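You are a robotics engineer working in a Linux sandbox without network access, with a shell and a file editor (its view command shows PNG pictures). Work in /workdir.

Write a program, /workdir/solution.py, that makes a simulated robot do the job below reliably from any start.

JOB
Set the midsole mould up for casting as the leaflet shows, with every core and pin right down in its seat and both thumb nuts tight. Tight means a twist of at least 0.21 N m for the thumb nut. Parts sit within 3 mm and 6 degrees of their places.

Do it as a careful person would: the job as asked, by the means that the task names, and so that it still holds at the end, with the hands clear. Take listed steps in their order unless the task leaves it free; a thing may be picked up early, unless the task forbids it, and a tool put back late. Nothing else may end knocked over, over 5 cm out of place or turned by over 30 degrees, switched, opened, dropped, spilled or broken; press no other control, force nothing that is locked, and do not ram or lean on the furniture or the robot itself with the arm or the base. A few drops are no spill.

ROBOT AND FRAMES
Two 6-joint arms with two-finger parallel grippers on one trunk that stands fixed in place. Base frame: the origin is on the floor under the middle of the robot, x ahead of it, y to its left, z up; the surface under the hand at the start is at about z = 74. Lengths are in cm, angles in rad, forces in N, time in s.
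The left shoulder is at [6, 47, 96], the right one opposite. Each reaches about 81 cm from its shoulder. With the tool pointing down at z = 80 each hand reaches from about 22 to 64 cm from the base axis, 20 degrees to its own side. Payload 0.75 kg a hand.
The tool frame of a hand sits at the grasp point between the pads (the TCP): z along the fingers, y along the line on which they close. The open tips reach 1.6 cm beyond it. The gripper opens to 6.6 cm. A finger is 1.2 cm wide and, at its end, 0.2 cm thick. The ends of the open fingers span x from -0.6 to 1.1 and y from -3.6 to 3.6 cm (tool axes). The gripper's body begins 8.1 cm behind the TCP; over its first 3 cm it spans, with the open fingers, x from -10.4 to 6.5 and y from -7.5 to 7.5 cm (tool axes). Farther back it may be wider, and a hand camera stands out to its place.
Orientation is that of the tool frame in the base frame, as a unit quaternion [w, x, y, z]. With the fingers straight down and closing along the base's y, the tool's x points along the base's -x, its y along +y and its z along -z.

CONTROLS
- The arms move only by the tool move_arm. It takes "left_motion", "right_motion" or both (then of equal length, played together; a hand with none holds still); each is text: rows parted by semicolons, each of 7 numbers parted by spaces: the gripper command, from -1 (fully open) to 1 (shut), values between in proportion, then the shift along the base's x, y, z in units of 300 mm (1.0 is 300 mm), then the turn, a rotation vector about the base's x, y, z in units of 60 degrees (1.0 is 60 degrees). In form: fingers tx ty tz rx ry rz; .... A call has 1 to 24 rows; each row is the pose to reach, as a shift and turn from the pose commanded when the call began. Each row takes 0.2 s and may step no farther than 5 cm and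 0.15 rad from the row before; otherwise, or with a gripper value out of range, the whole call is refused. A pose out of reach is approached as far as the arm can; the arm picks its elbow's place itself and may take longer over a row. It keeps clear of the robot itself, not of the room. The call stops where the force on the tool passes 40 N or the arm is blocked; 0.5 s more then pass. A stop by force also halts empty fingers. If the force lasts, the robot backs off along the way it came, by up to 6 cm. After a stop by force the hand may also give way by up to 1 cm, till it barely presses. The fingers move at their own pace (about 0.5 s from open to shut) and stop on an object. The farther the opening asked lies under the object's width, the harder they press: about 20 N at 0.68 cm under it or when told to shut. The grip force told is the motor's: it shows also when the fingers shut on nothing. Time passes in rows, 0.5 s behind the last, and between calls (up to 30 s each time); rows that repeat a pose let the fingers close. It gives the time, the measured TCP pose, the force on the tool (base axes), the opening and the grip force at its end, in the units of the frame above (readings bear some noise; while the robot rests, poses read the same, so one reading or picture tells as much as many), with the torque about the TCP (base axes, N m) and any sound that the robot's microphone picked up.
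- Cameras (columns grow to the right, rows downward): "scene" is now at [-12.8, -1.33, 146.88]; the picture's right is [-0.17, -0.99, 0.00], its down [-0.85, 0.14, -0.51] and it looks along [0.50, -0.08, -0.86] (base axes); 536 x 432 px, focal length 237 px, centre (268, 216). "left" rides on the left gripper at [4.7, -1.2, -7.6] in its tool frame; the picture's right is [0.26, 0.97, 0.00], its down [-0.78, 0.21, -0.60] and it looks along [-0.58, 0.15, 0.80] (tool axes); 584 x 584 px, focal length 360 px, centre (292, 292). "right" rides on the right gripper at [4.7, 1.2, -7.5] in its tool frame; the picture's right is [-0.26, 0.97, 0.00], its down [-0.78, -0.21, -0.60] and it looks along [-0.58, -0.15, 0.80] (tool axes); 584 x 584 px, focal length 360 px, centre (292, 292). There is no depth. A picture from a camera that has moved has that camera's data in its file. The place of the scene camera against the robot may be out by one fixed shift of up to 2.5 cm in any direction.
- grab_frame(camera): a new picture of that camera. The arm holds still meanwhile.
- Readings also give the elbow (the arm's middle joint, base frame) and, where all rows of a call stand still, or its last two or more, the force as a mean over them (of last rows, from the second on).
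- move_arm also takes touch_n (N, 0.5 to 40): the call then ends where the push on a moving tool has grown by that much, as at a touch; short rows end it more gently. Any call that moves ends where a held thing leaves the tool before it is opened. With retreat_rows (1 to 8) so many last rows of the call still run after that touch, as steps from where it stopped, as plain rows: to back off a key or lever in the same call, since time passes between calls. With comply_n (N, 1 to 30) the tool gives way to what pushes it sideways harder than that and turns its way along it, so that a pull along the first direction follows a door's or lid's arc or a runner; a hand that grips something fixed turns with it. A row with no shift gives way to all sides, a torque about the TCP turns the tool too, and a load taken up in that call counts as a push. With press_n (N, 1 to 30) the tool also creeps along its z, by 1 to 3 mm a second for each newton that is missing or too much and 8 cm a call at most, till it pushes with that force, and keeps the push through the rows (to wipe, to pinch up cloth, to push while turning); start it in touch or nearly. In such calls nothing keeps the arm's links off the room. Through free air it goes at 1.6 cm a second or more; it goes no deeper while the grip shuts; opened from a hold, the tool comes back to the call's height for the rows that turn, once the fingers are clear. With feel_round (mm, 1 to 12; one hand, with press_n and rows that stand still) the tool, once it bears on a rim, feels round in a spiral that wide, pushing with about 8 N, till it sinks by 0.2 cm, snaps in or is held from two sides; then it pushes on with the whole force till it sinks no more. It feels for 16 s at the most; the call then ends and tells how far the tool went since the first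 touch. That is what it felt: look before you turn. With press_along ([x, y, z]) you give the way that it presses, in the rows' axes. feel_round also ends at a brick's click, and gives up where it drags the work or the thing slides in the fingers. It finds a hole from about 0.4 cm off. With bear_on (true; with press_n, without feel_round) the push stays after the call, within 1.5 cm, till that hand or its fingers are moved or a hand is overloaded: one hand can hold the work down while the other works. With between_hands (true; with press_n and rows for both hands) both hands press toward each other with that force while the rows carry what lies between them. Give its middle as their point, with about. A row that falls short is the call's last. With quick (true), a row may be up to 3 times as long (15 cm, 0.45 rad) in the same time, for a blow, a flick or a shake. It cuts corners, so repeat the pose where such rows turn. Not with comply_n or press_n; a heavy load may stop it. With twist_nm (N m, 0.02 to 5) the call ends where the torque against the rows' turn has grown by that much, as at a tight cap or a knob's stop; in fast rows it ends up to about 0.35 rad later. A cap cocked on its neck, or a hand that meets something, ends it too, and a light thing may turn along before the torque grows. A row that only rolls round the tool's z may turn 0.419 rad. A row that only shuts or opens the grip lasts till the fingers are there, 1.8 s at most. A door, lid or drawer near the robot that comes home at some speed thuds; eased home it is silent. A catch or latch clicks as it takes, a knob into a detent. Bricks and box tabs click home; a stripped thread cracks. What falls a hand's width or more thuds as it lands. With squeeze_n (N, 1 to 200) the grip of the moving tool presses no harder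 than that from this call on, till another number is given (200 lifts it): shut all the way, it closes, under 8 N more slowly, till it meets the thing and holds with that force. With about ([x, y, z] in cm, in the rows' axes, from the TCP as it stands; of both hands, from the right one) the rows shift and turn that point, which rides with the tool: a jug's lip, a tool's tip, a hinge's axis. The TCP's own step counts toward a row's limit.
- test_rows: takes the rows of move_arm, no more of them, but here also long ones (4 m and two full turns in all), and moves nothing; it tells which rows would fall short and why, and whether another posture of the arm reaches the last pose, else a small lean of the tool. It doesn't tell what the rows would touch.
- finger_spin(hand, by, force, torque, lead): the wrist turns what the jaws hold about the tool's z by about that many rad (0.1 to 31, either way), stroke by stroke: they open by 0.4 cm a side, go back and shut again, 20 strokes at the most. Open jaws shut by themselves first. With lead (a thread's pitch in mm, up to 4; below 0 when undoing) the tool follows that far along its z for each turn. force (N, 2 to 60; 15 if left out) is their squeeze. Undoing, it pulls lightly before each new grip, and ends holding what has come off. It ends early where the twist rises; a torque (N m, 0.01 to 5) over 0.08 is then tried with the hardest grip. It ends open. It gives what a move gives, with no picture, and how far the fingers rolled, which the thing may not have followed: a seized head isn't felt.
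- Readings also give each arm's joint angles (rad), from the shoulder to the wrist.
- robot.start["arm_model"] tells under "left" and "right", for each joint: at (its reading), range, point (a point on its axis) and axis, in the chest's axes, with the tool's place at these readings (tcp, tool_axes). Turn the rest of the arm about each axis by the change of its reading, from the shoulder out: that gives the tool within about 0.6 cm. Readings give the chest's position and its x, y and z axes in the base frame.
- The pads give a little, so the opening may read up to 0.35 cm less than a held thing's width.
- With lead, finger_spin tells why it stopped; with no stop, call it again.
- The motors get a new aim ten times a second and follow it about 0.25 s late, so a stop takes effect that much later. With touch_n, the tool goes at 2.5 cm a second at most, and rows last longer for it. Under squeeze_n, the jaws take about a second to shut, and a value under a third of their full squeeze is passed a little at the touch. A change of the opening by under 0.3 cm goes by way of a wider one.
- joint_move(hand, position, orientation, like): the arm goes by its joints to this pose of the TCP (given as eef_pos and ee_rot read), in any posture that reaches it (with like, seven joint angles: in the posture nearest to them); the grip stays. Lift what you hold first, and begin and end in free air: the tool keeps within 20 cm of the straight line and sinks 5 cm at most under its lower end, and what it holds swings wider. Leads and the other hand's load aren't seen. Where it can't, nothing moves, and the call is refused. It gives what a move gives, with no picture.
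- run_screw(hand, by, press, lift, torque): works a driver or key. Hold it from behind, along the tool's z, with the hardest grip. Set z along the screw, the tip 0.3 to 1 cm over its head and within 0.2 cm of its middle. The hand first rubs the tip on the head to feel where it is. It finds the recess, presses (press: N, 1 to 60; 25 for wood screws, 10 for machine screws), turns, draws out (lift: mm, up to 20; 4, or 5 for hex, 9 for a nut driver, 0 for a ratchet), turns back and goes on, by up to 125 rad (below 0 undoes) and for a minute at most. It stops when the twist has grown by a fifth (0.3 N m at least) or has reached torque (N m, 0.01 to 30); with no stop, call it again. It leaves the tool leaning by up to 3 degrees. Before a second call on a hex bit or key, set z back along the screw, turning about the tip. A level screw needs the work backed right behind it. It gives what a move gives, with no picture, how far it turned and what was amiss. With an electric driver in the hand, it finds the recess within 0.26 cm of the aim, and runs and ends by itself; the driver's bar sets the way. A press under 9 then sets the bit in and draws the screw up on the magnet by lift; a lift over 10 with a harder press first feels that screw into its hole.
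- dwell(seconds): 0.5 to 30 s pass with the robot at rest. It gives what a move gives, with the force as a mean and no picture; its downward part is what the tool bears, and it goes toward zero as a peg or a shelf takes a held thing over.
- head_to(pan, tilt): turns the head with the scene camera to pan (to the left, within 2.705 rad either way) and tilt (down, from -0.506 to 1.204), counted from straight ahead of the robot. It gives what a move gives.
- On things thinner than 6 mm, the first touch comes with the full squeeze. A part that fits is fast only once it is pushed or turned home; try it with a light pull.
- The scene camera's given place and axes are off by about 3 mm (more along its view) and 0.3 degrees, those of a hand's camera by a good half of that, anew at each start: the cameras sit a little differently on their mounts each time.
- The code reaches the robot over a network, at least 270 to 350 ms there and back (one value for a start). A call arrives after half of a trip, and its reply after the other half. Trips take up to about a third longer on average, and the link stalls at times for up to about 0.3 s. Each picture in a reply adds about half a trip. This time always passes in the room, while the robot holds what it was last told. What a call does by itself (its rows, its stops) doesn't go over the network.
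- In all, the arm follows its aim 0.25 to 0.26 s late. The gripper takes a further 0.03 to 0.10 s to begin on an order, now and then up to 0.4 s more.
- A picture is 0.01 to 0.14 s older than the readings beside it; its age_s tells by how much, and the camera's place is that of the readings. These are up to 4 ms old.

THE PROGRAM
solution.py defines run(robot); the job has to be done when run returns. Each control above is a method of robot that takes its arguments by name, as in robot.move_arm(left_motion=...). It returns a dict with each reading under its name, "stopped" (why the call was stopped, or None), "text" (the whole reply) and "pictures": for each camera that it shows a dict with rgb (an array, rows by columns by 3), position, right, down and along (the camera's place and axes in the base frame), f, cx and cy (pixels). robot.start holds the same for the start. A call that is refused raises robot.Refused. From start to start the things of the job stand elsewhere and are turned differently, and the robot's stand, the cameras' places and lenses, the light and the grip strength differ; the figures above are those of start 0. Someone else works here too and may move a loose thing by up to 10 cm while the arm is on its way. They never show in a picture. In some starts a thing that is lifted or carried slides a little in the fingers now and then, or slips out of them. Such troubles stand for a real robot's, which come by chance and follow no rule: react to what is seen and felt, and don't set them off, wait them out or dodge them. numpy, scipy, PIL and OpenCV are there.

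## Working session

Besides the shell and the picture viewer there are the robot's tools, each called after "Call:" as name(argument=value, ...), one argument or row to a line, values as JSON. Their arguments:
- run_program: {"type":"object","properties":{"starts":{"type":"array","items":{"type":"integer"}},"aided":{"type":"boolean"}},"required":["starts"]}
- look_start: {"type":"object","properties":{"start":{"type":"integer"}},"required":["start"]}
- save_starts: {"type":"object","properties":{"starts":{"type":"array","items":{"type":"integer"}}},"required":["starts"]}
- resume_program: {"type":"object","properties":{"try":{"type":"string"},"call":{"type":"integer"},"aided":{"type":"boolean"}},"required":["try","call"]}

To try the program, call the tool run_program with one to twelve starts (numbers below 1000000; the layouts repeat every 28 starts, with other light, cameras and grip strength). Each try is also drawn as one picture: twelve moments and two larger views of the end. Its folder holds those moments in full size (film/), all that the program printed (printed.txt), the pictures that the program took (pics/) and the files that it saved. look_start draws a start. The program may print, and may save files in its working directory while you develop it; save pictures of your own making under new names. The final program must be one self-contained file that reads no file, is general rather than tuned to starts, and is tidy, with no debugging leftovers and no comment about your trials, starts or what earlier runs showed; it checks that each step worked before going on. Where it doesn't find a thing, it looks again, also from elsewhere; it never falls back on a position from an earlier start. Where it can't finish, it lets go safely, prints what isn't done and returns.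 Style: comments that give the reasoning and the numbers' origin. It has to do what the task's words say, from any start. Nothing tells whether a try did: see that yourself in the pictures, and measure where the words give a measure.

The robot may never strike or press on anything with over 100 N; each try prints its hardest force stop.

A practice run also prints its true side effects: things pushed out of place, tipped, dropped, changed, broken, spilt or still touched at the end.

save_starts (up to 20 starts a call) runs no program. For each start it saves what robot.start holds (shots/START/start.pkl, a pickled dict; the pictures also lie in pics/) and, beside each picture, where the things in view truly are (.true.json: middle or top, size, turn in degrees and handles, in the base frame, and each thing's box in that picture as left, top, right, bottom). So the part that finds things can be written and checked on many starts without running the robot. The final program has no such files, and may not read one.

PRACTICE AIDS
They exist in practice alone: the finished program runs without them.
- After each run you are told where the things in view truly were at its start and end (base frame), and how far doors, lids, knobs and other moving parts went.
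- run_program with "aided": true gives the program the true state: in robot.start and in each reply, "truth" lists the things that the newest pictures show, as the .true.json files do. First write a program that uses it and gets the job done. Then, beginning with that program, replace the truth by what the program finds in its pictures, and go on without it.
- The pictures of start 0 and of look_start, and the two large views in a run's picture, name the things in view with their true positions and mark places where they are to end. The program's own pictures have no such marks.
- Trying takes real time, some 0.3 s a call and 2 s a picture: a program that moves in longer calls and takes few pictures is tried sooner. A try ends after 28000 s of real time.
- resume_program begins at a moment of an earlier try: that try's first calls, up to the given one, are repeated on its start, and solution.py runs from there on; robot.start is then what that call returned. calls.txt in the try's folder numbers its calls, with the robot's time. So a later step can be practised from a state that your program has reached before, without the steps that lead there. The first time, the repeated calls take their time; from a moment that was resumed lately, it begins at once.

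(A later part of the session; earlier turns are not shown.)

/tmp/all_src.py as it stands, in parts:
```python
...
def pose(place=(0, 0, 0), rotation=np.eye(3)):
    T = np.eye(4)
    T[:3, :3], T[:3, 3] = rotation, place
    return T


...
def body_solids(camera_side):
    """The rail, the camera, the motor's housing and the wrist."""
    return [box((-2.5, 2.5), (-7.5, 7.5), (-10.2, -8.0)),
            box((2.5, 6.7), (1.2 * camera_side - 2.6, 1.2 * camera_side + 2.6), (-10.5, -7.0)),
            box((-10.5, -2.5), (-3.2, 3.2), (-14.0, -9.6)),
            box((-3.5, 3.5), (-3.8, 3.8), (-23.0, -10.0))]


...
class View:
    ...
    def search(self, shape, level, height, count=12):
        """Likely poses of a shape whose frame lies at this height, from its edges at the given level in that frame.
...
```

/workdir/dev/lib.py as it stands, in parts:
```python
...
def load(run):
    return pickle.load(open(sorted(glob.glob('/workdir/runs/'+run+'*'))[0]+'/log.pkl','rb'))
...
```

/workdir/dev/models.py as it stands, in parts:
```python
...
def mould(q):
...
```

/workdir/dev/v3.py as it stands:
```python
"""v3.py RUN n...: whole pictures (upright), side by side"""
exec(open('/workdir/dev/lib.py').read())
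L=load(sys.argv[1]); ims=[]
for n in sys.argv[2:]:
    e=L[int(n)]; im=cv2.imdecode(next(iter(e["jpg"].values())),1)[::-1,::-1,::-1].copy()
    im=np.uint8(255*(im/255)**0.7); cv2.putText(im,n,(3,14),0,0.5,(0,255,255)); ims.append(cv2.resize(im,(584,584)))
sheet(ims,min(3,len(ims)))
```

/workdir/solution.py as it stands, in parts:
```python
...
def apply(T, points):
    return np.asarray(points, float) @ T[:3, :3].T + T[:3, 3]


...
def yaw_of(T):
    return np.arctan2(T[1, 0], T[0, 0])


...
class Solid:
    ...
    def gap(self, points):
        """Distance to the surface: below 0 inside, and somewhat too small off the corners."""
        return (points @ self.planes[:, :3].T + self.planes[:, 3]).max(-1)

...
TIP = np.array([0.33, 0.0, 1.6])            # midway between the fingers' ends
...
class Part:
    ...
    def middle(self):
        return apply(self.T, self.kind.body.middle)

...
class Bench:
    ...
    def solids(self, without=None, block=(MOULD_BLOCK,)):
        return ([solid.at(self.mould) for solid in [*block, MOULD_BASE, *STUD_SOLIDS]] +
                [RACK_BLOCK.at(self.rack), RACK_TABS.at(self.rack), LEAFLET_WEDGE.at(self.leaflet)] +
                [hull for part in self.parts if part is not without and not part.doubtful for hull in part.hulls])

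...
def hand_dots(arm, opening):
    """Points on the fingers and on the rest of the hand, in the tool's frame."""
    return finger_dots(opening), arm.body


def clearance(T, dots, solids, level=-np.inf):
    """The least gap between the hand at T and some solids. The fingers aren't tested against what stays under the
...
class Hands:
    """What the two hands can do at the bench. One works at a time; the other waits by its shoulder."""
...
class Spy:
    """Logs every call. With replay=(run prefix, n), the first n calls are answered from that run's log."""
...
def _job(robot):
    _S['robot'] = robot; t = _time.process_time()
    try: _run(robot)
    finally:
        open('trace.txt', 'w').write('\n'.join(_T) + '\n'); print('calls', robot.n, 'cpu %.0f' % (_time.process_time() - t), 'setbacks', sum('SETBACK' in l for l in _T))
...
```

```bash
cd /workdir && cat > dev/q3.py <<'E'
import sys,os; os.chdir('/tmp'); exec(compile(open('/workdir/solution.py').read(),'/workdir/solution.py','exec'))
_t=Hands.take
def take(s,m):
    _S['job'],_S['move']=s,m; return _t(s,m)
Hands.take=take
try: _job(Spy(None,('032_start23',17)))
except EndOfLog: pass
j,m=_S['job'],_S['move']; arm=j.arm; b=j.bench
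aim=m.part.T@m.grip
print('opening',m.take_opening,'width',m.width,'rack',b.rack[:3,3],np.degrees(yaw_of(b.rack)),'mould',b.mould[:3,3],'errors',arm.errors)
dots=hand_dots(arm,m.take_opening)
for name,T in(('aim',aim),('now',arm.tool)):
    print(name,apply(T,TIP),clearance(T,dots,b.solids(m.part),m.level))
    for s in b.solids(m.part):
        f=apply(T,dots[0]); g=s.gap(f)
        if g.min()<1.2: print('  ',s.middle.round(2),s.points.min(0).round(2),s.points.max(0).round(2),g.min().round(2),dots[0][g.argmin()],f[g.argmin()])
print([(p.kind.name,p.T[:3,3].round(2)) for p in b.parts])
L=_S['robot'].log
for n in(16,17):
    T=L[n]['out']['truth']; print([(t['name'],t['centre'],t['tilt']) for t in (T['things'] if isinstance(T,dict) else T) if t['centre'][1]<-20])
E
python3 dev/q3.py; python3 dev/v3.py 032_start23 16 22
```

```text
calls 17 cpu 19 setbacks 0
opening 3.7 width 2.6 rack [ 50.942 -34.332  76.4  ] -89.83091981127394 mould [50.616 -5.084 77.8  ] errors [-0.017  0.018 -0.018  0.011 -0.006  0.012 -0.063 -0.015  0.102 -0.003 -0.     0.     1.185  2.147  0.077]
aim [ 45.402 -27.38   75.065] 0.20429571459811768
   [ 50.94 -34.33  75.2 ] [ 46.51 -44.15  74.  ] [ 55.37 -24.52  76.4 ] 0.2 [-0.16  2.17  1.6 ] [ 46.312 -25.364  75.31 ]
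now [ 45.605 -27.203  75.99 ] -0.041569686794254324
   [ 50.94 -34.33  75.2 ] [ 46.51 -44.15  74.  ] [ 55.37 -24.52  76.4 ] -0.04 [-0.16  2.17  1.6 ] [ 46.557 -25.208  76.237]
[('core pin', array([ 48.72, -26.74,  74.25])), ('core pin', array([ 53.12, -26.73,  74.25])), ('core pin', array([ 48.73, -30.54,  74.25])), ('core pin', array([ 53.13, -30.53,  74.25])), ('core pin', array([ 48.74, -34.34,  74.25])), ('core pin', array([ 53.14, -34.33,  74.25])), ('guide pin', array([ 48.76, -41.94,  74.8 ])), ('guide pin', array([ 53.16, -41.93,  74.8 ])), ('guide pin', array([ 53.15, -38.13,  74.8 ])), ('cover plate', array([35.45,  0.26, 74.  ])), ('something brass', array([47.58, 23.42, 74.  ])), ('something brass', array([60.42, 22.77, 74.  ])), ('something blue', array([ 36.87, -18.9 ,  74.  ])), ('sprue bush', array([ 44.6 , -39.43,  74.  ])), ('arch core', array([ 45.4 , -27.38,  73.96])), ('ball core', array([ 36.03, -27.08,  74.01]))]
[('core pin', [46.8, -28.4, 76.0], 0), ('core pin', [51.2, -28.4, 76.0], 0), ('core pin', [46.8, -32.2, 76.0], 0), ('core pin', [51.2, -32.2, 76.0], 0), ('core pin', [51.2, -36.0, 76.0], 0), ('sprue bush', [42.7, -41.1, 75.1], 0), ('guide pin', [51.2, -43.6, 77.0], 0), ('heel core', [34.6, -20.1, 75.1], 0), ('ball core', [34.1, -29.0, 75.1], 0), ('arch core', [43.5, -29.3, 74.6], 0)]
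[('core pin', [46.8, -28.4, 76.0], 0), ('core pin', [51.2, -28.4, 76.0], 0), ('core pin', [46.8, -32.2, 76.0], 0), ('core pin', [51.2, -32.2, 76.0], 0), ('core pin', [51.2, -36.0, 76.0], 0), ('sprue bush', [42.7, -41.1, 75.1], 0), ('guide pin', [51.2, -43.6, 77.0], 0), ('heel core', [34.6, -20.1, 75.1], 0), ('ball core', [34.1, -29.0, 75.1], 0), ('arch core', [43.5, -29.3, 74.6], 0)]
```

```bash
cd /workdir && cat > dev/q4.py <<'E'
exec(open('/workdir/dev/lib.py').read())
import re
rows=[];F=[]
for d in sorted(glob.glob('/workdir/runs/03[02]_*')+glob.glob('/workdir/runs/02[89]_*')):
    try: L=pickle.load(open(d+'/log.pkl','rb'))
    except Exception: continue
    for n,e in enumerate(L):
        o=e['out']
        if e['name']!='move_arm': continue
        side='left' if 'left_motion' in e['kw'] else 'right'
        w,x,y,z=o[side+'_ee_rot']; T=pose(o[side+'_eef_pos'],Rotation.from_quat([x,y,z,w]).as_matrix())
        body=apply(T,np.vstack([s.dots(1.5) for s in body_solids(1 if side=='right' else -1)])) if o[side+'_eef_pos'][0]<33 else None
        m=re.search(r"out of reach[^\n]*",o['text'])
        if body is not None:
            g=np.maximum(body[:,0]-16.8,body[:,2]-87.8); 
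            if m or g.min()<2.5: rows.append((d[-11:],n,side,round(g.min(),1),body[g.argmin()].round(1),m and m.group(0)[45:130]))
        elif m: rows.append((d[-11:],n,side,None,None,m.group(0)[45:130]))
        f=np.linalg.norm(o[side+'_ft_force'])
        F.append(f)
        if f>14: print('force',d[-11:],n,round(f),o[side+'_width'],o[side+'_gripper_force'], 'twist' if 'twist_nm' in e['kw'] else '') if o[side+'_gripper_force']<5 else None
last=None
for r in rows:
    k=(r[0],r[3],r[5] is None)
    if k!=last: print(*r)
    last=k
print(np.percentile(F,[50,90,99,99.9]))
E
python3 dev/q4.py | cut -c1-200 | head -90
```

```text
force 028_start24 289 14 4.61 0.0 
force /028_start6 97 15 3.24 0.1 
force 029_start39 172 15 2.27 0.1 
force 029_start39 174 14 6.61 0.0 
force 030_start22 420 14 4.58 0.0 
force 030_start67 134 16 2.33 0.0 
force 032_start23 17 38 3.39 0.1 
/028_start0 38 right 1.7 [ 18.5 -26.4  89.4] None
/028_start0 40 right 2.4 [ 19.2 -23.9  89.9] None
/028_start1 64 right 1.5 [ 18.3 -20.8  88.5] None
/028_start1 68 right 2.5 [ 19.3 -17.1  88.4] None
/028_start1 180 right 1.4 [18.2  5.1 83.3] None
/028_start1 206 right 1.9 [ 18.7 -36.2  89.2] None
028_start12 13 right 2.4 [ 19.2 -31.5  89.2] None
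028_start12 72 right 0.3 [ 17.1 -20.   87.7] None
028_start12 74 right 2.1 [ 18.9 -25.9  89.6] None
028_start12 416 right 2.0 [18.8 -1.2 85.6] None
028_start12 418 right 2.1 [18.9 -0.9 87.7] None
/028_start2 66 right 1.2 [ 18.  -29.   88.7] None
028_start20 43 right 2.3 [ 19.1 -29.8  87.3] None
028_start20 45 right 2.4 [ 19.2 -34.1  90.1] None
028_start20 81 right 1.9 [ 18.7 -25.5  89.3] None
028_start20 188 right 1.7 [18.5  4.3 84.7] None
028_start21 74 right 1.5 [ 18.2 -30.8  89.3] None
028_start21 78 right 2.4 [ 19.2 -24.9  86.9] None
028_start24 29 right 2.2 [ 18.8 -29.9  90. ] None
028_start24 34 right 2.4 [ 19.2 -24.7  88.5] None
028_start24 205 left 2.2 [19.  -4.6 87.7] None
028_start24 207 left 1.8 [18.6 -3.6 85.9] None
028_start24 208 left 2.0 [18.8 -3.5 85.7] None
028_start24 209 left 2.2 [18.9  1.3 90. ] None
028_start24 212 right 2.4 [19.2  3.4 90. ] None
028_start24 213 right 2.1 [18.9  3.4 88.2] None
028_start24 215 right 1.9 [18.7  3.5 85.5] None
028_start24 216 right 2.0 [18.8  3.7 85.7] None
028_start24 217 right 1.8 [18.6  3.7 85.7] None
028_start24 218 right 1.7 [18.5  3.7 85.7] None
028_start24 219 right 1.5 [18.3  3.8 87.9] None
/028_start7 76 right 1.9 [ 18.7 -27.1  89.3] None
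/028_start7 80 right 1.4 [ 18.2 -21.6  88.4] None
/028_start7 82 right 2.3 [ 19.1 -27.5  89.2] None
/028_start7 216 right 2.1 [18.9  4.2 84.2] None
/028_start7 217 right 2.0 [18.8  3.7 86.1] None
29_start122 34 right 0.8 [ 17.6 -35.1  87.7] None
29_start122 38 right 1.8 [ 18.6 -24.9  89.3] None
029_start31 13 right 1.7 [ 16.8 -32.   89.5] None
029_start32 34 right 2.3 [ 19.1 -32.5  89.3] None
029_start32 40 right 2.4 [ 19.2 -30.   88.7] None
029_start37 36 right 2.4 [ 19.2 -38.   89.6] None
029_start37 37 right 2.2 [ 19.  -38.1  89.7] None
029_start39 978 right None None n: row 5 (row 5: the arm is stretched; short by 0.9 cm and 0.087 rad)
029_start41 71 right 0.5 [ 17.3 -30.5  87.2] None
029_start41 72 right 0.4 [ 17.2 -30.6  87.2] None
029_start43 13 right 1.7 [ 18.5 -27.3  89.2] None
029_start44 35 right 0.9 [ 17.7 -26.1  87.9] None
029_start44 37 right 0.4 [ 17.2 -16.   86.5] None
029_start44 38 right 0.3 [ 17.1 -16.   84.9] None
029_start44 40 right 1.2 [ 18.  -15.6  87.1] None
029_start44 42 right 1.4 [ 18.2 -24.   88.6] None
029_start44 50 right 2.5 [ 19.3 -14.6  85.9] None
029_start47 852 left None None n: row 2 (row 2: the arm would meet the robot's body; short by 0.7 cm and 0.0 rad)
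029_start49 78 right 0.9 [ 17.7 -24.5  87.7] None
029_start49 80 right 2.3 [ 19.1 -30.6  89.2] None
030_start17 13 right 1.5 [ 18.3 -37.4  88.5] None
030_start17 190 right 1.4 [18.2  2.3 89.1] None
030_start17 191 right 2.3 [18.9  4.3 90.1] None
030_start18 13 right 0.3 [ 17.1 -34.9  88. ] None
030_start18 427 left 2.0 [18.8 25.6 88.8] None
030_start22 48 right 1.5 [ 18.  -30.1  89.3] None
030_start22 52 right 1.2 [ 18.  -24.2  88.7] None
030_start25 173 right 2.5 [ 19.2 -13.2  90.3] None
030_start25 175 right 1.2 [18.   5.9 87.4] None
030_start25 177 right 1.1 [17.9  6.2 84.7] None
030_start29 75 right 1.4 [ 18.2 -16.4  88.2] None
030_start35 13 right 0.6 [ 17.  -35.5  88.4] None
030_start35 75 right 0.1 [ 16.9 -28.1  87. ] None
030_start35 77 right 2.4 [ 19.2 -20.7  90. ] None
030_start35 79 right 0.1 [ 16.9 -21.7  87.3] None
030_start35 81 right 2.2 [ 19.  -27.1  89.3] None
030_start35 201 right 2.1 [18.9  4.2 84.1] None
030_start35 202 right 2.0 [18.8  3.7 86.4] None
030_start48 37 right 1.1 [ 17.9 -36.4  88.9] None
030_start48 39 right 2.4 [ 19.2 -34.3  87.5] None
030_start48 41 right 1.1 [ 17.9 -34.   88. ] None
030_start48 80 right 1.9 [ 18.7 -24.5  89.5] None
030_start48 189 right 2.2 [19.   4.2 87.8] None
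030_start48 191 right 1.7 [18.5  4.1 84.9] None
030_start48 193 right 1.8 [18.6  4.4 86.8] None
030_start55 13 right 0.0 [ 16.8 -33.2  87.8] None
030_start77 81 right 2.2 [ 19.  -30.9  89.1] None
```

```bash
cd /workdir && python3 dev/q4.py | cut -c1-200 | grep -E "row|^\[|032_start29"
```

```text
029_start39 978 right None None n: row 5 (row 5: the arm is stretched; short by 0.9 cm and 0.087 rad)
029_start47 852 left None None n: row 2 (row 2: the arm would meet the robot's body; short by 0.7 cm and 0.0 rad)
032_start29 69 right 0.5 [ 17.3 -22.8  88.2] None
032_start29 73 right 1.0 [ 17.8 -16.7  88.1] None
032_start29 188 right 1.4 [18.2  5.3 83.2] None
032_start29 189 right 1.3 [18.1  5.  85.5] None
032_start29 216 right -0.3 [ 16.3 -36.4  87.5] None
032_start29 765 right 0.6 [ 17.3 -33.2  88.4] None
032_start29 767 right 0.8 [ 17.6 -28.8  85.9] None
032_start29 769 right 1.1 [ 17.9 -31.1  87.4] None
032_start29 771 right 0.8 [ 17.6 -33.9  88.3] None
032_start29 773 right -0.4 [ 16.4 -24.6  85.3] n: row 15 (row 15: the arm would meet the robot's body; short by 0.9 cm and 0.0 rad)
032_start29 782 right -0.4 [ 16.4 -24.5  85.3] None
032_start29 785 right -0.2 [ 16.6 -14.9  86.4] None
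032_start29 786 right 0.7 [ 17.5 -29.1  86.2] None
032_start29 790 right 0.6 [ 17.4 -33.9  88.4] None
032_start29 792 right 1.4 [ 18.2 -22.8  86.7] None
032_start29 793 right -0.9 [ 15.9 -23.9  84.9] n: row 9 (row 9: the arm would meet the robot's body; short by 0.9 cm and 0.0 rad)
032_start29 800 right -0.8 [ 16.  -23.8  84.8] n: row 1 (row 1: the arm would meet the robot's body; short by 0.4 cm and 0.0 rad)
032_start29 807 right -0.8 [ 16.  -23.8  84.8] None
032_start29 810 right -0.7 [ 16.1 -24.7  87.1] None
032_start29 811 right 0.9 [ 17.7 -28.9  86.2] None
032_start29 815 right 0.7 [ 17.5 -34.   88.3] None
032_start29 819 right 0.8 [ 17.6 -14.6  80.5] None
[ 5.87  10.625 15.011 21.163]
```

```bash
cd /workdir && cat src/80_job.py
```

```text
# ---------------------------------------------------------------- the job

class Seat:
    """A place in the mould: the height of the part's foot there, and how far it has to go in."""

    def __init__(self, kind, place, height, depth):
        self.kind, self.offset, self.depth = kind, pose((*place, height)), depth
        self.part, self.done, self.tries = None, False, 0
        self.thread = THREAD        # how far a nut has yet to go down


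def leaflet_steps():
    top = PLATE_THICKNESS
    return [[Seat(ARCH, ARCH_SEAT, -1.4, 0.6)],
            [Seat(BALL, BALL_SEAT, -1.4, 0.6)],
            [Seat(HEEL, HEEL_SEAT, -1.4, 0.6)],
            [Seat(GUIDE, place, -1.8, 1.8) for place in GUIDE_HOLES],
            [Seat(PLATE, (0, 0), 0.0, 2.6)],
            [Seat(NUT, place, top, 1.2) for place in STUDS],
            [Seat(PIN, place, top - PIN.neck, PIN.neck) for place in PIN_HOLES],
            [Seat(BUSH, SPRUE_HOLE, top - 0.7, 0.7)]]


class Job(Hands):
    def __init__(self, robot):
        super().__init__(robot)
        self.steps = leaflet_steps()
        self.last_seen = None

    # ---- finding

    def survey(self):
        bench, wrong = self.bench, []
        for pan, tilt in ((-0.15, 0.8), (0.15, 0.7), (-0.45, 0.9), (0.5, 0.8), (0.0, 0.95)):
            view = self.overview(pan, tilt)
            if bench.lay_out(view, wrong):
                bench.find_plate(view)
                bench.notice(view)
                try:
                    self.use(min(self.arms, key=lambda arm: apart(bench.rack, pose(arm.chain.shoulder))))
                    return self.see_rack()
                except Setback as setback:
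                    print(setback)
                    wrong = [] if self.arm.calibrated or wrong else [bench.mould]
                    for arm in self.arms:
                        self.park(arm)
                        arm.forget()
        raise Missing("the mould and the rack can't be made out")

    def at_hand(self, kind):
        return [part for part in self.bench.parts if part.kind is kind and part.loose and not part.vague]

    def see_plate(self, part):
        """At first the plate is taken to lie level, though either way round."""
        slant, side, height, lean = ((0.8, 0.0, 0.04, 0.003), (0.4, 0.5, 1.0, 0.1), (0.7, -0.7, 1.0, 0.1))[part.looks - 1]
        for view in self.views_of(part.middle, 22, [(slant, side)]):
            view.blocked_by(self.bench.screens(part))
            fit = max((view.find(PLATE.edges, T, self.arm.doubt(view, T) + resting(T, T[:3, 3], 1.5, height, lean, 0.1), 0.12)
                       for T in (part.T, part.T @ upright((0, 0, 0), np.pi))), key=lambda fit: fit.count)
            if fit.share > 0.6:
                part.T, part.vague = fit.T, False

    def inspect(self, kind, count=1):
        """Has a close look at what might be such a part, until so many are at hand. Tells whether they are."""
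        bench = self.bench
        for _ in range(16):
            vague = [part for part in bench.parts if part.vague and part.kind.hue == kind.hue and part.looks < 3 and
                     (part.kind is PLATE) == (kind is PLATE)]
            if len(self.at_hand(kind)) >= count or not vague:
                break
            part = min(vague, key=lambda part: np.linalg.norm(part.middle - self.arm.chain.shoulder) +
                       10 * part.looks + 100 * part.doubtful)
            part.looks += 1
            if kind is PLATE:
                self.see_plate(part)
            elif part.looks == 1 and kind is not GUIDE:
                for view in self.views_of(part.middle, 17, [(0.8, 0.0)]):
                    bench.notice(view)
            elif views := list(self.views_of(part.middle, 14, [(0.7, -0.9), (0.3, 0.0), (0.7, 0.9)])):
                bench.make_out(views, part)
        return len(self.at_hand(kind)) >= count

    def sweep(self, kind, points, near, count=1):
        """Looks at these points with the hands' cameras, the nearest first, until so many such parts are at hand."""
        while not self.inspect(kind, count):
            if not len(points):
                return False
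            point = points[np.linalg.norm(points - near, axis=1).argmin()]
            done = np.linalg.norm(points - point, axis=1) < 2
            for view in self.views_of(point, 21, [(0.4, 0.0)]):
                self.bench.notice(view)
                done |= self.bench.shows(view, points) & (np.linalg.norm(points - view.camera[:3, 3], axis=1) < 30)
                if kind is GUIDE:
                    self.bench.notice_guide(view, points[done])
            points = points[~done]
        return True

    def find(self, kind):
        """Sees to it that a part of this kind is at hand. One that has gone astray is looked for at once, where it
        was last seen. Then it looks from the head, then where the head can't see, and then everywhere in reach."""
        bench = self.bench
        if self.last_seen is None and self.inspect(kind):
            return
        near = bench.mould[:3, 3] if self.last_seen is None else self.last_seen
        points = np.array([(x, y, bench.level_under(np.array([x, y, 0.0])) + 1.0)
                           for x, y in View.GRID[::8, ::8][bench.top[::8, ::8]]
                           if min(np.linalg.norm(arm.chain.shoulder[:2] - (x, y)) for arm in self.arms) < 72])
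        points = points[LEAFLET_WEDGE.at(bench.leaflet).gap(points) > 0]
        if self.last_seen is not None and kind is not PLATE:
            count = sum(seat.kind is kind and seat.part is None for seats in self.steps for seat in seats)
            self.sweep(kind, points[np.linalg.norm((points - near)[:, :2], axis=1) < 11], near, count)
        self.last_seen = None
        if self.inspect(kind):
            return
        view = self.overview()
        bench.notice(view)
        if kind is PLATE:
            bench.find_plate(view)
        elif not self.sweep(kind, points[~bench.shows(view, points)], near):
            # It may have been taken for another part of its colour.
            for part in bench.parts:
                if part.loose and part.kind.hue == kind.hue and part.kind is not PLATE:
                    part.doubt()
            self.sweep(kind, points, near)
        if not self.inspect(kind):
            raise Missing(f"no {kind.name} is to be found")

    def study(self, part):
        """Looks from several sides at an oval core, whose turn one picture tells only to about 2 degrees."""
        bench, kind = self.bench, part.kind
        if kind in (BALL, HEEL) and part.yaw_doubt > 0.005 and lean_of(part.T) < 0.1:
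            yaw, turns = yaw_of(part.T), []
            for view in self.views_of(apply(part.T, UP * kind.height), 10.5, [(0.8, side) for side in (-1.2, -0.4, 0.4, 1.2)]):
                if bench.shows_part(view, part):
                    fitted = bench.measure(view, part, self.arm.doubt(view, part.T))
                    seen = view.oval_yaw(kind, part.T) if fitted else None
                    if seen is not None:
                        turns.append(wrap(seen - yaw, np.pi))
                    if part.loose:
                        self.make_sure(view, part, fitted)
            if turns:
                part.T, part.yaw_doubt = upright(part.T[:3, 3], yaw + np.median(turns)), 0.002

    # ---- one seat

    def height_in(self, view, seat, least_share=0.5):
        """How high a picture shows a seat's part to stand over its place; None if it doesn't show it there."""
        part, T = seat.part, self.seen @ self.bench.mould @ seat.offset
        T = T @ upright((0, 0, 0), yaw_of(inv(T) @ part.T))
        view.blocked_by(self.bench.screens(part))
        starts = [raised(T, height) for height in np.arange(0, seat.depth + 0.1, 0.3)]
        cov = resting(T, T[:3, 3], 0.05, 0.5, 0.01, part.yaw_doubt)
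        fit = view.best_fit(part.kind.edges, T, cov, starts)
        if fit.share < least_share:
            return None
        part.T = inv(self.seen) @ fit.T
        return fit.T[2, 3] - T[2, 3]

    def bring(self, seat):
        """Takes a part to its seat, or one stage on the way there."""
        bench, kind = self.bench, seat.kind
        self.find(kind)
        parts = self.at_hand(kind)
        for part in parts:
            self.study(part)
        move = plan_move(bench, self.arms, parts, bench.mould @ seat.offset, seat.depth + 1.4)
        if move is None:
            parts[0].doubt()
            raise Setback(f"the {kind.name} can't be gripped where it lies")
        arm, part, goal, opening = move.arm, move.part, move.goal, move.leave_opening
        self.take(move)
        if np.abs(arm.held @ move.grip - np.eye(4)).max() > 0.3 and kind is not PLATE:
            # It has slid in the fingers, so another turn of the hand may now suit it better.
            choice = plan_turn(bench, arm, goal, seat.depth + 1.4)
            goal, opening = (goal, opening) if choice[0] is None else choice
        if not move.final:
            return self.lay(goal, opening)
        if kind is PLATE:
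            # The plate will hide the mould, so the hand takes its bearings short of it.
            T = raised(goal, 6.5) @ inv(arm.held)
            self.go(pose(10 * unit(T[:3, 0] * (1, 1, 0))) @ T)
            self.sight()
        if kind is NUT:
            self.start_thread(goal, seat.depth)
        else:
            self.insert(goal, seat.depth)
        self.let_go(part, opening)
        part.loose, seat.part, seat.thread = False, part, THREAD
        if kind is PLATE:
            self.landmark = PLATE.edges

    def fill(self, seat):
        if seat.part is None:
            self.bring(seat)
        if seat.part is not None:
            if seat.kind is NUT:
                self.tighten(seat)
            self.confirm(seat)
            seat.done = True

    def confirm(self, seat):
        """A picture tells a part's height to about 1.5 mm; a turn of 6 degrees is allowed."""
        part, kind = seat.part, seat.kind
        limit = 0.3 if kind is NUT else 0.18
        # A core that sits cocked on its pocket's edge still matches half of the edges of a level one.
        height = self.height_in(self.sight(), seat, 0.72)
        if height is None or height > limit:
            for view in self.views_of(part.middle, 13, [(0.9, 0.5), (0.9, -0.5), (0.6, 0.0)]):
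                height = self.height_in(view, seat, 0.6)
                if height is not None and height <= limit:
                    break
            else:
                if kind is not NUT:
                    part.doubt()
                    seat.part = None
                raise Lost(part.middle, f"the {kind.name} isn't down in its seat")
        self.study(part)
        if kind in (BALL, HEEL) and abs(wrap(yaw_of(inv(self.bench.mould) @ part.T), np.pi)) > 0.06:
            part.loose, seat.part = True, None
            raise Setback(f"the {kind.name} is turned in its seat")

    # ---- the thumb nuts

    def start_thread(self, goal, depth):
        """Sets the nut on its stud and gives it a first turn, bearing down so that the thread takes."""
        arm, centre = self.arm, goal[:3, 3]
        goals = swung(raised(goal, THREAD), centre, np.arange(0, 0.9, 0.1))
        strains = arm.strain(arm.joints_for(goals @ inv(arm.held)))
        self.insert(goals[np.cumprod(strains <= strains[0] + 0.7).sum() - 1], depth - THREAD)
        path = arm.joints_for(swung(raised(arm.tool, -0.4), apply(arm.tool, arm.held[:3, 3]), -np.arange(0, 1.7, 0.1)))
        count = max(1, np.cumprod(arm.strain(path) < 3).sum())
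        arm.follow(path[:count], bear=True)

    def tighten(self, seat):
        """Runs the nut down stroke by stroke, and then turns it on until it withstands the grip."""
        nut, centre = seat.part, apply(self.bench.mould, seat.offset[:3, 3])
        # The hand strays by up to 0.6 on its way back round the nut.
        opening = NUT.width + 1.7
        _, first, span, arm = min(((*plan_stroke(self.bench, arm, nut, centre, opening), arm) for arm in self.arms),
                                  key=lambda choice: choice[0])
        if first is None:
            raise Missing("there is no room to turn the thumb nut")
        self.use(arm)
        arm.opening, pad = opening, TIP - 0.35 * UP
        self.go(raised(first, THREAD + 2.0))
        # Seven steps make an eighth of a turn; two more are kept in reserve.
        step, last = np.pi / 28, round(span * 28 / np.pi)
        turned, look_at, begin = 0.0, 0.0, 0
        while turned < 3 * 2 * np.pi * THREAD / PITCH:
            if turned >= look_at:
                seen = self.height_in(self.sight(), seat)
                if seen is None:
                    nut.doubt()
                    seat.part = None
                    raise Lost(nut.middle, "the thumb nut has come off its stud")
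                # Once the thread has taken, counting the turns tells the height better than a picture does.
                seat.thread = np.clip(np.clip(seat.thread, seen - 0.2, seen + 0.2), 0, THREAD)
                poses, look_at = self.seen @ swung(first, centre, -step * np.arange(last + 3)), turned + 2 * np.pi
            arm.settle(pad, apply(raised(poses[begin], seat.thread), pad), 0.12, 3, 0.2)
            arm.grip(0)
            if not -0.45 < arm.width - NUT.width < 0.2:
                raise Setback("the fingers didn't close on the thumb nut")
            stroke = raised(poses, seat.thread - 0.25 * (seat.thread > THREAD - 0.2))
            if seat.thread > 0.15:
                arm.follow(arm.joints_for(stroke[begin:last + 1]), bear=True, twist_nm=0.25)
                look_at = 0.0 if arm.reading["stopped"] else look_at
            elif self.wrench(stroke[begin + 1:], pad):
                return self.let_go(nut)
            end = np.argmin([np.linalg.norm(rotv(T[:3, :3].T @ arm.tool[:3, :3])) for T in stroke])
            turned += max(step * (end - begin), 0.5)
            seat.thread = max(0, seat.thread - step * (end - begin) * PITCH / (2 * np.pi))
            # A stroke that broke off near the end probably began on the corners, so the next begins elsewhere.
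            begin = (begin + 2) % 6 if seat.thread < 0.15 and end < last - 1 else 0
            arm.grip(opening)
            arm.follow(arm.joints_for(raised(poses[max(end, begin)::-1][:max(end - begin, 0) + 1], seat.thread + 0.1)))
        raise Missing("the thumb nut doesn't come tight")

    def wrench(self, stroke, pad):
        """Turns by a few degrees at a time, and tells whether the nut has prised the fingers open. Its flats rise
        by 1.1 cm a rad, so the least grip of 20 N takes 0.22 N m for that, and about 0.1 N m more for friction.
        Turning on from there would only work the fingers off the nut."""
        arm, path = self.arm, self.arm.joints_for(stroke)
        least, done, middle = arm.width, 0, apply(stroke[0], pad)
        while done < len(path) and arm.width > NUT.width - 0.37:
            resisted = arm.width > least + 0.03
            steps = path[done:done + 1] if resisted else path[:-2][done:done + 3]
            if not len(steps) or np.linalg.norm((apply(arm.tool, pad) - middle)[:2]) > 0.55:
                break
            arm.follow(steps, 2, bear=True)
            if arm.width > least + 0.125:
                return True
            least, done = min(least, arm.width), done + len(steps)
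        return False

    def recover(self):
        """Empties the hand and takes it clear. What it holds goes into the rack, on a free spot of the bench, or else
        on what lies right under it."""
        arm, part = self.arm, self.arm.load
        for step in [self.lift, self.rack_up, self.lay_aside] * (not arm.overloaded) + [self.lower]:
            if arm.load is not None and not arm.slipped:
                with suppress(Setback, self.robot.Refused):
                    step()
        if arm.slipped:
            # What has slipped out is first looked for straight under the hand.
            T, arm.load = arm.tool @ arm.held, None
            fall = apply(T, part.kind.points)[:, 2].min() - self.bench.level_under(apply(T, part.kind.body.middle), part)
            part.T, part.loose, part.vague, part.looks = raised(T, -max(fall, 0)), True, True, 0
            self.last_seen = part.middle
        with suppress(Setback, self.robot.Refused):
            self.let_go(part)

    def work(self):
        self.survey()
        for seats in self.steps:
            # The hand leans over what is nearer to it, so far seats come first. One that gives trouble waits.
            seats.sort(key=lambda seat: -apart(self.bench.mould @ seat.offset, pose(self.arm.chain.shoulder)))
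            while empty := [seat for seat in seats if not seat.done]:
                seat = min(empty, key=lambda seat: seat.tries // 4)
                if seat.tries == 12:
                    raise Missing(f"the {seat.kind.name} couldn't be seated")
                seat.tries += 1
                try:
                    self.fill(seat)
                except Missing:
                    raise
                except (Setback, self.robot.Refused) as setback:
                    print(setback)
                    if isinstance(setback, Lost):
                        self.last_seen = setback.place
                    self.recover()


def run(robot):
    job = Job(robot)
    try:
        job.work()
    except (Setback, robot.Refused) as setback:
        print("Gave up:", setback)
        job.recover()
    left = [seat.kind.name for seats in job.steps for seat in seats if not seat.done]
    if left:
        print("Not done:", ", ".join(left))
    for arm in job.arms:
        with suppress(Setback, robot.Refused):
            job.park(arm)
```

```bash
cd /workdir && cp -r src old/src032 && grep -n "clearance(" src/*.py | cut -c1-170; cat dev/ed.py; awk 'length > 120 {print FILENAME": "FNR": "length}' src/*.py
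```

```text
src/60_plan.py:19:def clearance(T, dots, solids, level=-np.inf):
src/60_plan.py:120:                    gap = clearance(self.tools[grip, turn], dots, self.solids, self.level)
src/60_plan.py:240:            if apply(tools[k], dots[0])[:, 2].min() > BENCH and clearance(tools[k], dots, bench.solids(part)) > 0.5:
src/60_plan.py:260:        if cost < np.inf and all(clearance(P, dots, solids, centre[2]) > 0.45 for P in poses):
src/60_plan.py:284:                clearance(poses[k], dots, solids) > (1.5 if arm.calibrated else 4.5)):
src/60_plan.py:299:        return all(clearance(T, (fingers, body), solids) > margin for T in poses)
src/60_plan.py:307:                return P if not way or free(slope, min(clearance(T, (fingers, body), solids) - 0.1, 1.4)) else None
src/70_hands.py:180:            if apart(part.T, planned) > 1.0 or clearance(aim, hand_dots(arm, arm.opening), bench.solids(part), move.level) < 0:
import glob
def sub(prefix,old,new):
    f=glob.glob('/workdir/src/'+prefix+'*.py')[0]; s=open(f).read()
    assert s.count(old)==1,(prefix,s.count(old),old[:80])
    open(f,'w').write(s.replace(old,new))
def block(prefix,first,nxt,new):
    """replace from the line starting with `first` up to (not including) `nxt`"""
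    f=glob.glob('/workdir/src/'+prefix+'*.py')[0]; s=open(f).read()
    assert s.count(first)==1,(prefix,s.count(first),first)
    a=s.index(first); b=len(s) if nxt is None else s.index(nxt,a+1)
    open(f,'w').write(s[:a]+new+s[b:])
src/25_parts.py: 39: 122
src/25_parts.py: 82: 122
src/25_parts.py: 93: 121
src/30_vision.py: 209: 121
src/30_vision.py: 234: 122
src/30_vision.py: 239: 123
src/50_bench.py: 40: 123
src/50_bench.py: 251: 121
src/50_bench.py: 255: 126
src/50_bench.py: 268: 124
src/50_bench.py: 283: 129
src/50_bench.py: 287: 125
src/50_bench.py: 294: 121
src/50_bench.py: 303: 126
src/60_plan.py: 57: 122
src/60_plan.py: 147: 122
src/60_plan.py: 283: 126
src/70_hands.py: 73: 125
src/70_hands.py: 180: 127
src/70_hands.py: 267: 121
src/80_job.py: 57: 122
src/80_job.py: 60: 126
src/80_job.py: 135: 127
src/80_job.py: 308: 121
```

```bash
cd /workdir && sed -n 70,116p src/00_head.py; cat src/10_solids.py src/25_parts.py
```

```text
def raised(T, height):
    return pose(UP * height) @ T


def twist(x):
    return pose(x[:3], rotm(x[3:]))


def untwist(T):
    return np.r_[T[:3, 3], rotv(T[:3, :3])]


def adjoint(T):
    """Turns a small twist in T's own frame into the same twist in the frame that T is given in."""
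    R = T[:3, :3]
    return np.block([[R, np.cross(T[:3, 3], R.T).T], [np.zeros((3, 3)), R]])


def between(A, B, share):
    turn = rotv(B[:3, :3] @ A[:3, :3].T)
    return pose(A[:3, 3] + share * (B[:3, 3] - A[:3, 3]), rotm(share * turn) @ A[:3, :3])


def swung(T, centre, turns):
    """The poses that T takes when it is turned about the vertical through a centre."""
    return np.array([upright(centre, turn) @ pose(-centre) @ T for turn in turns])


def heading(angle):
    return np.array([np.cos(angle), np.sin(angle), 0.0])


def yaw_of(T):
    return np.arctan2(T[1, 0], T[0, 0])


def lean_of(T):
    return np.arccos(np.clip(T[2, 2], -1, 1))


def apart(A, B):
    return np.linalg.norm(A[:3, 3] - B[:3, 3])


def spread(*deviations):
    return np.diag(np.square(np.array(deviations, float)))


# ---------------------------------------------------------------- solids and their edges

class Solid:
    """A convex body. It serves as an obstacle, as a thing that hides others and as an outline to look for."""

    def __init__(self, points, planes=None):
        self.points = np.asarray(points, float)
        if planes is None:
            planes = np.unique(ConvexHull(self.points).equations.round(4), axis=0)
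        self.planes = planes
        self.middle = (self.points.min(0) + self.points.max(0)) / 2
        self.radius = np.linalg.norm(self.points - self.middle, axis=1).max()

    def at(self, T):
        normals = self.planes[:, :3] @ T[:3, :3].T
        return Solid(apply(T, self.points), np.c_[normals, self.planes[:, 3] - normals @ T[:3, 3]])

    def blunted(self):
        """The eight-sided prism round an upright body; it is quicker to test against."""
        angle = np.arange(8) * np.pi / 4
        normals = np.vstack([np.c_[np.cos(angle), np.sin(angle), np.zeros(8)], UP, -UP])
        return Solid(self.points[::max(1, len(self.points) // 32) | 1],
                     np.c_[normals, -(self.points @ normals.T).max(0)])

    def gap(self, points):
        """Distance to the surface: below 0 inside, and somewhat too small off the corners."""
        return (points @ self.planes[:, :3].T + self.planes[:, 3]).max(-1)

    def dots(self, step):
        """Points all over the surface."""
        low, high = self.points.min(0), self.points.max(0)
        grid = np.stack(np.meshgrid(*(np.linspace(a, b, int((b - a) / step) + 2) for a, b in zip(low, high))), -1)
        return np.vstack([self.points, grid[np.abs(self.gap(grid) + step / 4) < step / 3]])

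    def hit(self, eye, rays, margin=0.0):
        """At which multiple of each ray from the eye the body begins (infinite where it is missed)."""
        height = self.planes[:, :3] @ eye + self.planes[:, 3] - margin
        slope = rays @ self.planes[:, :3].T
        reach = -height / np.where(np.abs(slope) < 1e-9, 1e-9, slope)
        enter = np.where(slope < 0, reach, 0).max(-1)
        leave = np.where(slope >= 0, reach, np.inf).min(-1)
        return np.where(enter < leave, enter, np.inf)

    def hides(self, points, eye, margin=0.0):
        return self.hit(eye, points - eye, margin) < 1

    def outline(self, eye, colour, step=0.12, weight=1.0, either=False):
        """The silhouette from the eye, as edges. The colour is stronger inside it."""
        ahead = unit(self.middle - eye)
        across = unit(np.cross(ahead, [0.31, 0.57, 0.13]))
        rays = self.points - eye
        flat = rays @ np.c_[across, np.cross(ahead, across)] / (rays @ ahead)[:, None]
        order = cv2.convexHull(flat.astype(np.float32), returnPoints=False)[:, 0]
        order = np.r_[order, order[0]]
        run = np.r_[0, np.cumsum(np.linalg.norm(np.diff(flat[order], axis=0), axis=1))]
        marks = np.arange(0, run[-1], step / np.linalg.norm(self.middle - eye))
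        side = np.searchsorted(run, marks, side="right") - 1
        start, along = self.points[order[side]], np.diff(self.points[order], axis=0)[side]
        points = start + along * ((marks - run[side]) / np.diff(run)[side])[:, None]
        return edges(points, unit(along), unit(self.middle - points), colour, weight, either)


def box(x, y, z):
    return Solid([(a, b, c) for a in x for b in y for c in z])


def lathe(profile, oval=1.0, sides=48):
    """A round body from (radius, height) pairs; oval is its width as a share of its length."""
    angle = np.arange(sides) * 2 * np.pi / sides
    return Solid(np.vstack([np.c_[r * np.cos(angle), oval * r * np.sin(angle), np.full(sides, z)]
                            for r, z in profile]))


# Mixes of red, green and blue that set each thing off. All are linear, so blur doesn't shift an edge. The bench is
# green, so grey leans on red; the green core is set off by having far less red than the bench has.
GREY = np.array([0.6, 0.1, 0.3])
RED = np.array([1.0, -0.7, -0.3])
YELLOW = np.array([0.9, 0.1, -1.0])
BLUE = np.array([-0.3, -0.7, 1.0])
GREEN = np.array([-1.5, 1.0, 0.0])
MIXES = {"steel": GREY, "red": RED, "brass": YELLOW, "blue": BLUE, "green": GREEN}

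# The hues, as logarithms of red over green and of blue over green. These hardly change with the light.
HUES = {"bench": (-0.32, -0.2), "steel": (0.0, 0.0), "red": (1.6, -0.3), "brass": (0.25, -1.25), "blue": (-1.0, 0.75),
        "green": (-1.5, -0.7)}


def edges(points, along, toward, colour=GREY, weight=1.0, either=False):
    """A table of edge points: place (0:3), direction (3:6), the side on which the colour is stronger (6:9), that
    colour (9:12), weight (12), and whether either side may be the stronger one (13)."""
    count = len(points)
    columns = [np.broadcast_to(np.asarray(c, float), (count, 3)) for c in (points, along, toward, colour)]
    return np.column_stack(columns + [np.full(count, weight), np.full(count, float(either))])


def ring(x, y, z, a, b=None, count=16, outward=1, **style):
    b = a if b is None else b
    angle = np.arange(count) * 2 * np.pi / count
    cos, sin, zero = np.cos(angle), np.sin(angle), np.zeros(count)
    return edges(np.c_[x + a * cos, y + b * sin, z + zero], unit(np.c_[-a * sin, b * cos, zero]),
                 outward * unit(np.c_[b * cos, a * sin, zero]), **style)


def line(start, end, toward, count, **style):
    start, end = np.array(start, float), np.array(end, float)
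    share = (np.arange(count)[:, None] + 0.5) / count
    return edges(start + share * (end - start), unit(end - start), toward, **style)


def frame(x, y, z, step, outward=1, **style):
    """The edges of a level rectangle."""
    nx, ny = (max(2, round((side[1] - side[0]) / step)) for side in (x, y))
    return np.vstack([line((x[0], y[k], z), (x[1], y[k], z), (0, sign * outward, 0), nx, **style)
                      for k, sign in ((0, -1), (1, 1))] +
                     [line((x[k], y[0], z), (x[k], y[1], z), (sign * outward, 0, 0), ny, **style)
                      for k, sign in ((0, -1), (1, 1))])


def facing(table, eye, least):
    """The edges whose stronger side lies toward the eye (least above 0) or away from it (below 0)."""
    toward = ((eye - table[:, :3]) * table[:, 6:9]).sum(1)
    return table[toward > least if least > 0 else toward < least]


def unhidden(table, eye, solids, margin=0.1):
    for solid in solids:
        table = table[~solid.hides(table[:, :3], eye, margin)]
    return table


def edges_at(T, table):
    moved = table.copy()
    moved[:, :3] = apply(T, table[:, :3])
    moved[:, 3:6], moved[:, 6:9] = table[:, 3:6] @ T[:3, :3].T, table[:, 6:9] @ T[:3, :3].T
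    return moved


# ---------------------------------------------------------------- the loose parts and their rack

class Kind:
    """A sort of part. Its frame lies in the middle of its foot, with x along its length.

    body is the piece that the fingers take, at one of the heights in holds, and stem a piece below it. rim is the
    border of the top face and marks are other edges on that face. period is the turn after which the part looks the
    same (0 if round). rests names the ways in which it can lie on a level surface. play is how far from the middle
    of its seat it still finds its way in."""

    def __init__(self, name, hue, body, holds=(), rim=None, stem=None, marks=None, period=0.0, rests=("upright",),
                 play=0.08):
        self.name, self.hue, self.body, self.rim, self.stem, self.period = name, hue, body, rim, stem, period
        self.holds, self.colour, self.play = holds, MIXES[hue], play
        self.marks = np.zeros((0, 14)) if marks is None else marks
        self.length, self.width = np.ptp(body.points[:, :2], axis=0)
        self.neck, self.height = body.points[:, 2].min(), body.points[:, 2].max()
        self.solids = [body] if stem is None else [body, stem]
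        self.points = np.vstack([solid.points for solid in self.solids])
        self.hulls = [solid.blunted() for solid in self.solids]
        self.dots = np.vstack([hull.dots(1.2) for hull in self.hulls])
        ways = {"upright": np.eye(4), "lying": pose(UP * self.width / 2, rotm((np.pi / 2, 0, 0))),
                "upside down": pose(UP * self.height, rotm((np.pi, 0, 0)))}
        self.rests, self.rolls = [ways[way] for way in rests], "lying" in rests
        # The turns that it is tried in when it is first seen: at rest, and leaning in steps of 30 degrees.
        self.restings = [rotm(UP * yaw) @ rest[:3, :3] for rest in self.rests
                         for yaw in np.arange(0, 6.28 if abs(rest[2, 2]) < 0.5 else period or 0.1, np.pi / 8)]
        self.leanings = [rotm(UP * yaw) @ rotm((lean, 0, 0)) @ rotm(UP * spin) for lean in np.arange(7) * np.pi / 6
                         for yaw in np.linspace(0, 2 * np.pi, int(1 + 10 * np.sin(lean)), endpoint=False)
                         for spin in np.arange(0, period or 0.1, np.pi / 3)]
        self.turns = np.array([upright((0, 0, 0), yaw) for yaw in np.arange(0, 6.28, period or np.pi / 16)])

    def edges(self, eye):
        steel = self.hue == "steel"
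        outline, stem = self.body.outline(eye, self.colour, either=steel), np.zeros((0, 14))
        if self.stem is not None:
            stem = self.stem.outline(eye, GREY, either=True) if self.hue == "red" else self.stem.outline(eye, self.colour)
            body = self.body.hit(eye, stem[:, :3] - eye, 0.05)
            # In front of the body, only shading sets the stem off.
            stem[np.isfinite(body), 9:] = 0.5, 0.5, 0.5, 0.6, True
            stem = stem[body > 1]
            outline = outline[np.isinf(self.stem.hit(eye, outline[:, :3] - eye, 0.05))]
        if eye[2] < self.height + 0.5:
            return np.vstack([outline, stem])

        def frontal(table):
            """A wall seen at a grazing angle mirrors the bench, and then the rim above it looks like the outline."""
            outward = -unit(table[:, 6:9] * [1, 1, 0])
            return np.clip(((unit(eye - table[:, :3]) * outward).sum(1) - 0.2) / 0.3, 0, 1)

        lower = (outline[:, 2] < (self.neck + self.height) / 2) & (np.abs(outline[:, 5]) < 0.7)
        outline[lower, 12] *= frontal(outline[lower])
        rim = facing(self.rim, eye, -1.0)
        crease = frontal(rim) > 0.3
        rim[:, 9:12], rim[:, 13] = np.where(crease[:, None], 0.5, self.colour), crease | steel
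        rim[:, 12] = 0.6
        return np.vstack([outline[outline[:, 12] > 0.05], stem, rim, self.marks])


class Plate(Kind):
    def edges(self, eye):
        return np.vstack([unhidden(PLATE_TOP, eye, [PLATE_HANDLE], 0.1),
                          facing(HANDLE_FOOT, eye, 0.5), facing(HANDLE_TOP, eye, -0.5)])


def oval_core(name, hue, a, b):
    """Both ends are chamfered by 0.1 over 0.24."""
    angle = np.arange(48) * np.pi / 24
    body = Solid(np.vstack([np.c_[(a - less) * np.cos(angle), (b - less) * np.sin(angle), np.full(48, z)]
                            for less, z in ((0.1, 0.0), (0.0, 0.25), (0.0, 1.97), (0.11, 2.2))]))
    return Kind(name, hue, body, (1.5, 1.1), ring(0, 0, 2.2, a - 0.11, b - 0.11, 56, -1), period=np.pi,
                rests=("upright", "lying"), play=0.12)


def arch_core(a, b, height, chamfer):
    """All its edges are chamfered, and both borders of a chamfer show."""
    half = np.array([a, b, height / 2])
    body = Solid([UP * height / 2 + signs * (half - chamfer * (1 - axis))
                  for axis in np.eye(3) for signs in product((-1, 1), repeat=3)])
    rims = [frame((less - a, a - less), (less - b, b - less), height - chamfer + less, 0.15, -1) for less in (chamfer, 0)]
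    return Kind("arch core", "brass", body, (1.1,), np.vstack(rims), period=np.pi)


ARCH = arch_core(1.3, 0.7, 1.3, 0.08)
BALL = oval_core("ball core", "green", 1.49, 1.39)
HEEL = oval_core("heel core", "blue", 1.285, 1.09)
GUIDE = Kind("guide pin", "steel", lathe([(0.4, 0.0), (0.6, 0.38), (0.6, 4.02), (0.4, 4.4)], sides=32), (3.3, 2.6),
             ring(0, 0, 4.4, 0.4, None, 18, -1), marks=ring(0, 0, 4.4, 0.4, None, 24, -1), rests=("lying", "upright"),
             play=0.16)
PLATE = Plate("cover plate", "steel", PLATE_HANDLE, (2.3,), stem=PLATE_SLAB, period=2 * np.pi, play=0.22)
NUT = Kind("thumb nut", "brass", lathe([(1.465, 0.5), (1.465, 1.5)]), (1.15, 0.85), ring(0, 0, 1.5, 1.465, None, 48, -1),
           lathe([(0.8, 0.0), (0.8, 0.5)], sides=16), ring(0, 0, 1.5, 0.42, count=24),
           rests=("upright", "upside down", "lying"))
PIN = Kind("core pin", "red", lathe([(0.63, 2.15), (0.63, 3.37), (0.52, 3.48)], sides=32), (3.0, 2.7, 2.35),
           ring(0, 0, 3.48, 0.52, None, 20, -1), lathe([(0.08, 0.0), (0.25, 0.35), (0.25, 2.15)], sides=16),
           rests=("lying", "upside down"), play=0.16)
BUSH = Kind("sprue bush", "brass", lathe([(1.1, 0.85), (1.1, 2.2)]), (1.75, 1.35), ring(0, 0, 2.2, 1.1, None, 40, -1),
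            lathe([(0.5, 0.0), (0.5, 0.85)], sides=16), ring(0, 0, 2.2, 0.5, count=24),
            rests=("upright", "upside down", "lying"))
THREAD = 0.77               # how high a nut stands over the plate when it is just set on its stud
PITCH = 0.125
COLOURED = [ARCH, BALL, HEEL, NUT, PIN, BUSH]

# What a patch of colour stands for until it has been seen from near by.
LUMPS = {hue: Kind("something " + hue, hue, lathe([(1.3, 0.0), (1.3, 2.0)], sides=8)) for hue in MIXES}

# The rack's frame lies in the middle of its top face, with x toward the end that holds the guide pins.
RACK_HEIGHT = 2.4
RACK_BLOCK = box((-9.8, 9.8), (-4.4, 4.4), (-RACK_HEIGHT, 0.0))
RACK_TABS = box((-11.8, 11.8), (-1.0, 1.0), (-RACK_HEIGHT, -1.7))
RACK_PLACES = ([(PIN, (x, y, -PIN.neck)) for x in (-7.6, -3.8, 0.0) for y in (-2.2, 2.2)] +
               [(GUIDE, (x, y, -1.6)) for x, y in ((7.6, -2.2), (7.6, 2.2), (3.8, 2.2))])
RACK_TOP = frame((-9.8, 9.8), (-4.4, 4.4), 0, 0.4)
RACK_CREASE = frame((-9.8, 9.8), (-4.4, 4.4), 0, 0.4, -1, weight=0.5)
RACK_FOOT = frame((-9.8, 9.8), (-4.4, 4.4), -RACK_HEIGHT, 0.5, weight=0.7)
RACK_HOLE = ring(3.8, -2.2, 0, 0.55, count=24)


def rack_edges(eye):
    return np.vstack([facing(RACK_TOP, eye, -0.01), facing(RACK_FOOT, eye, 2.0), facing(RACK_CREASE, eye, -2.0),
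                      RACK_HOLE])
```

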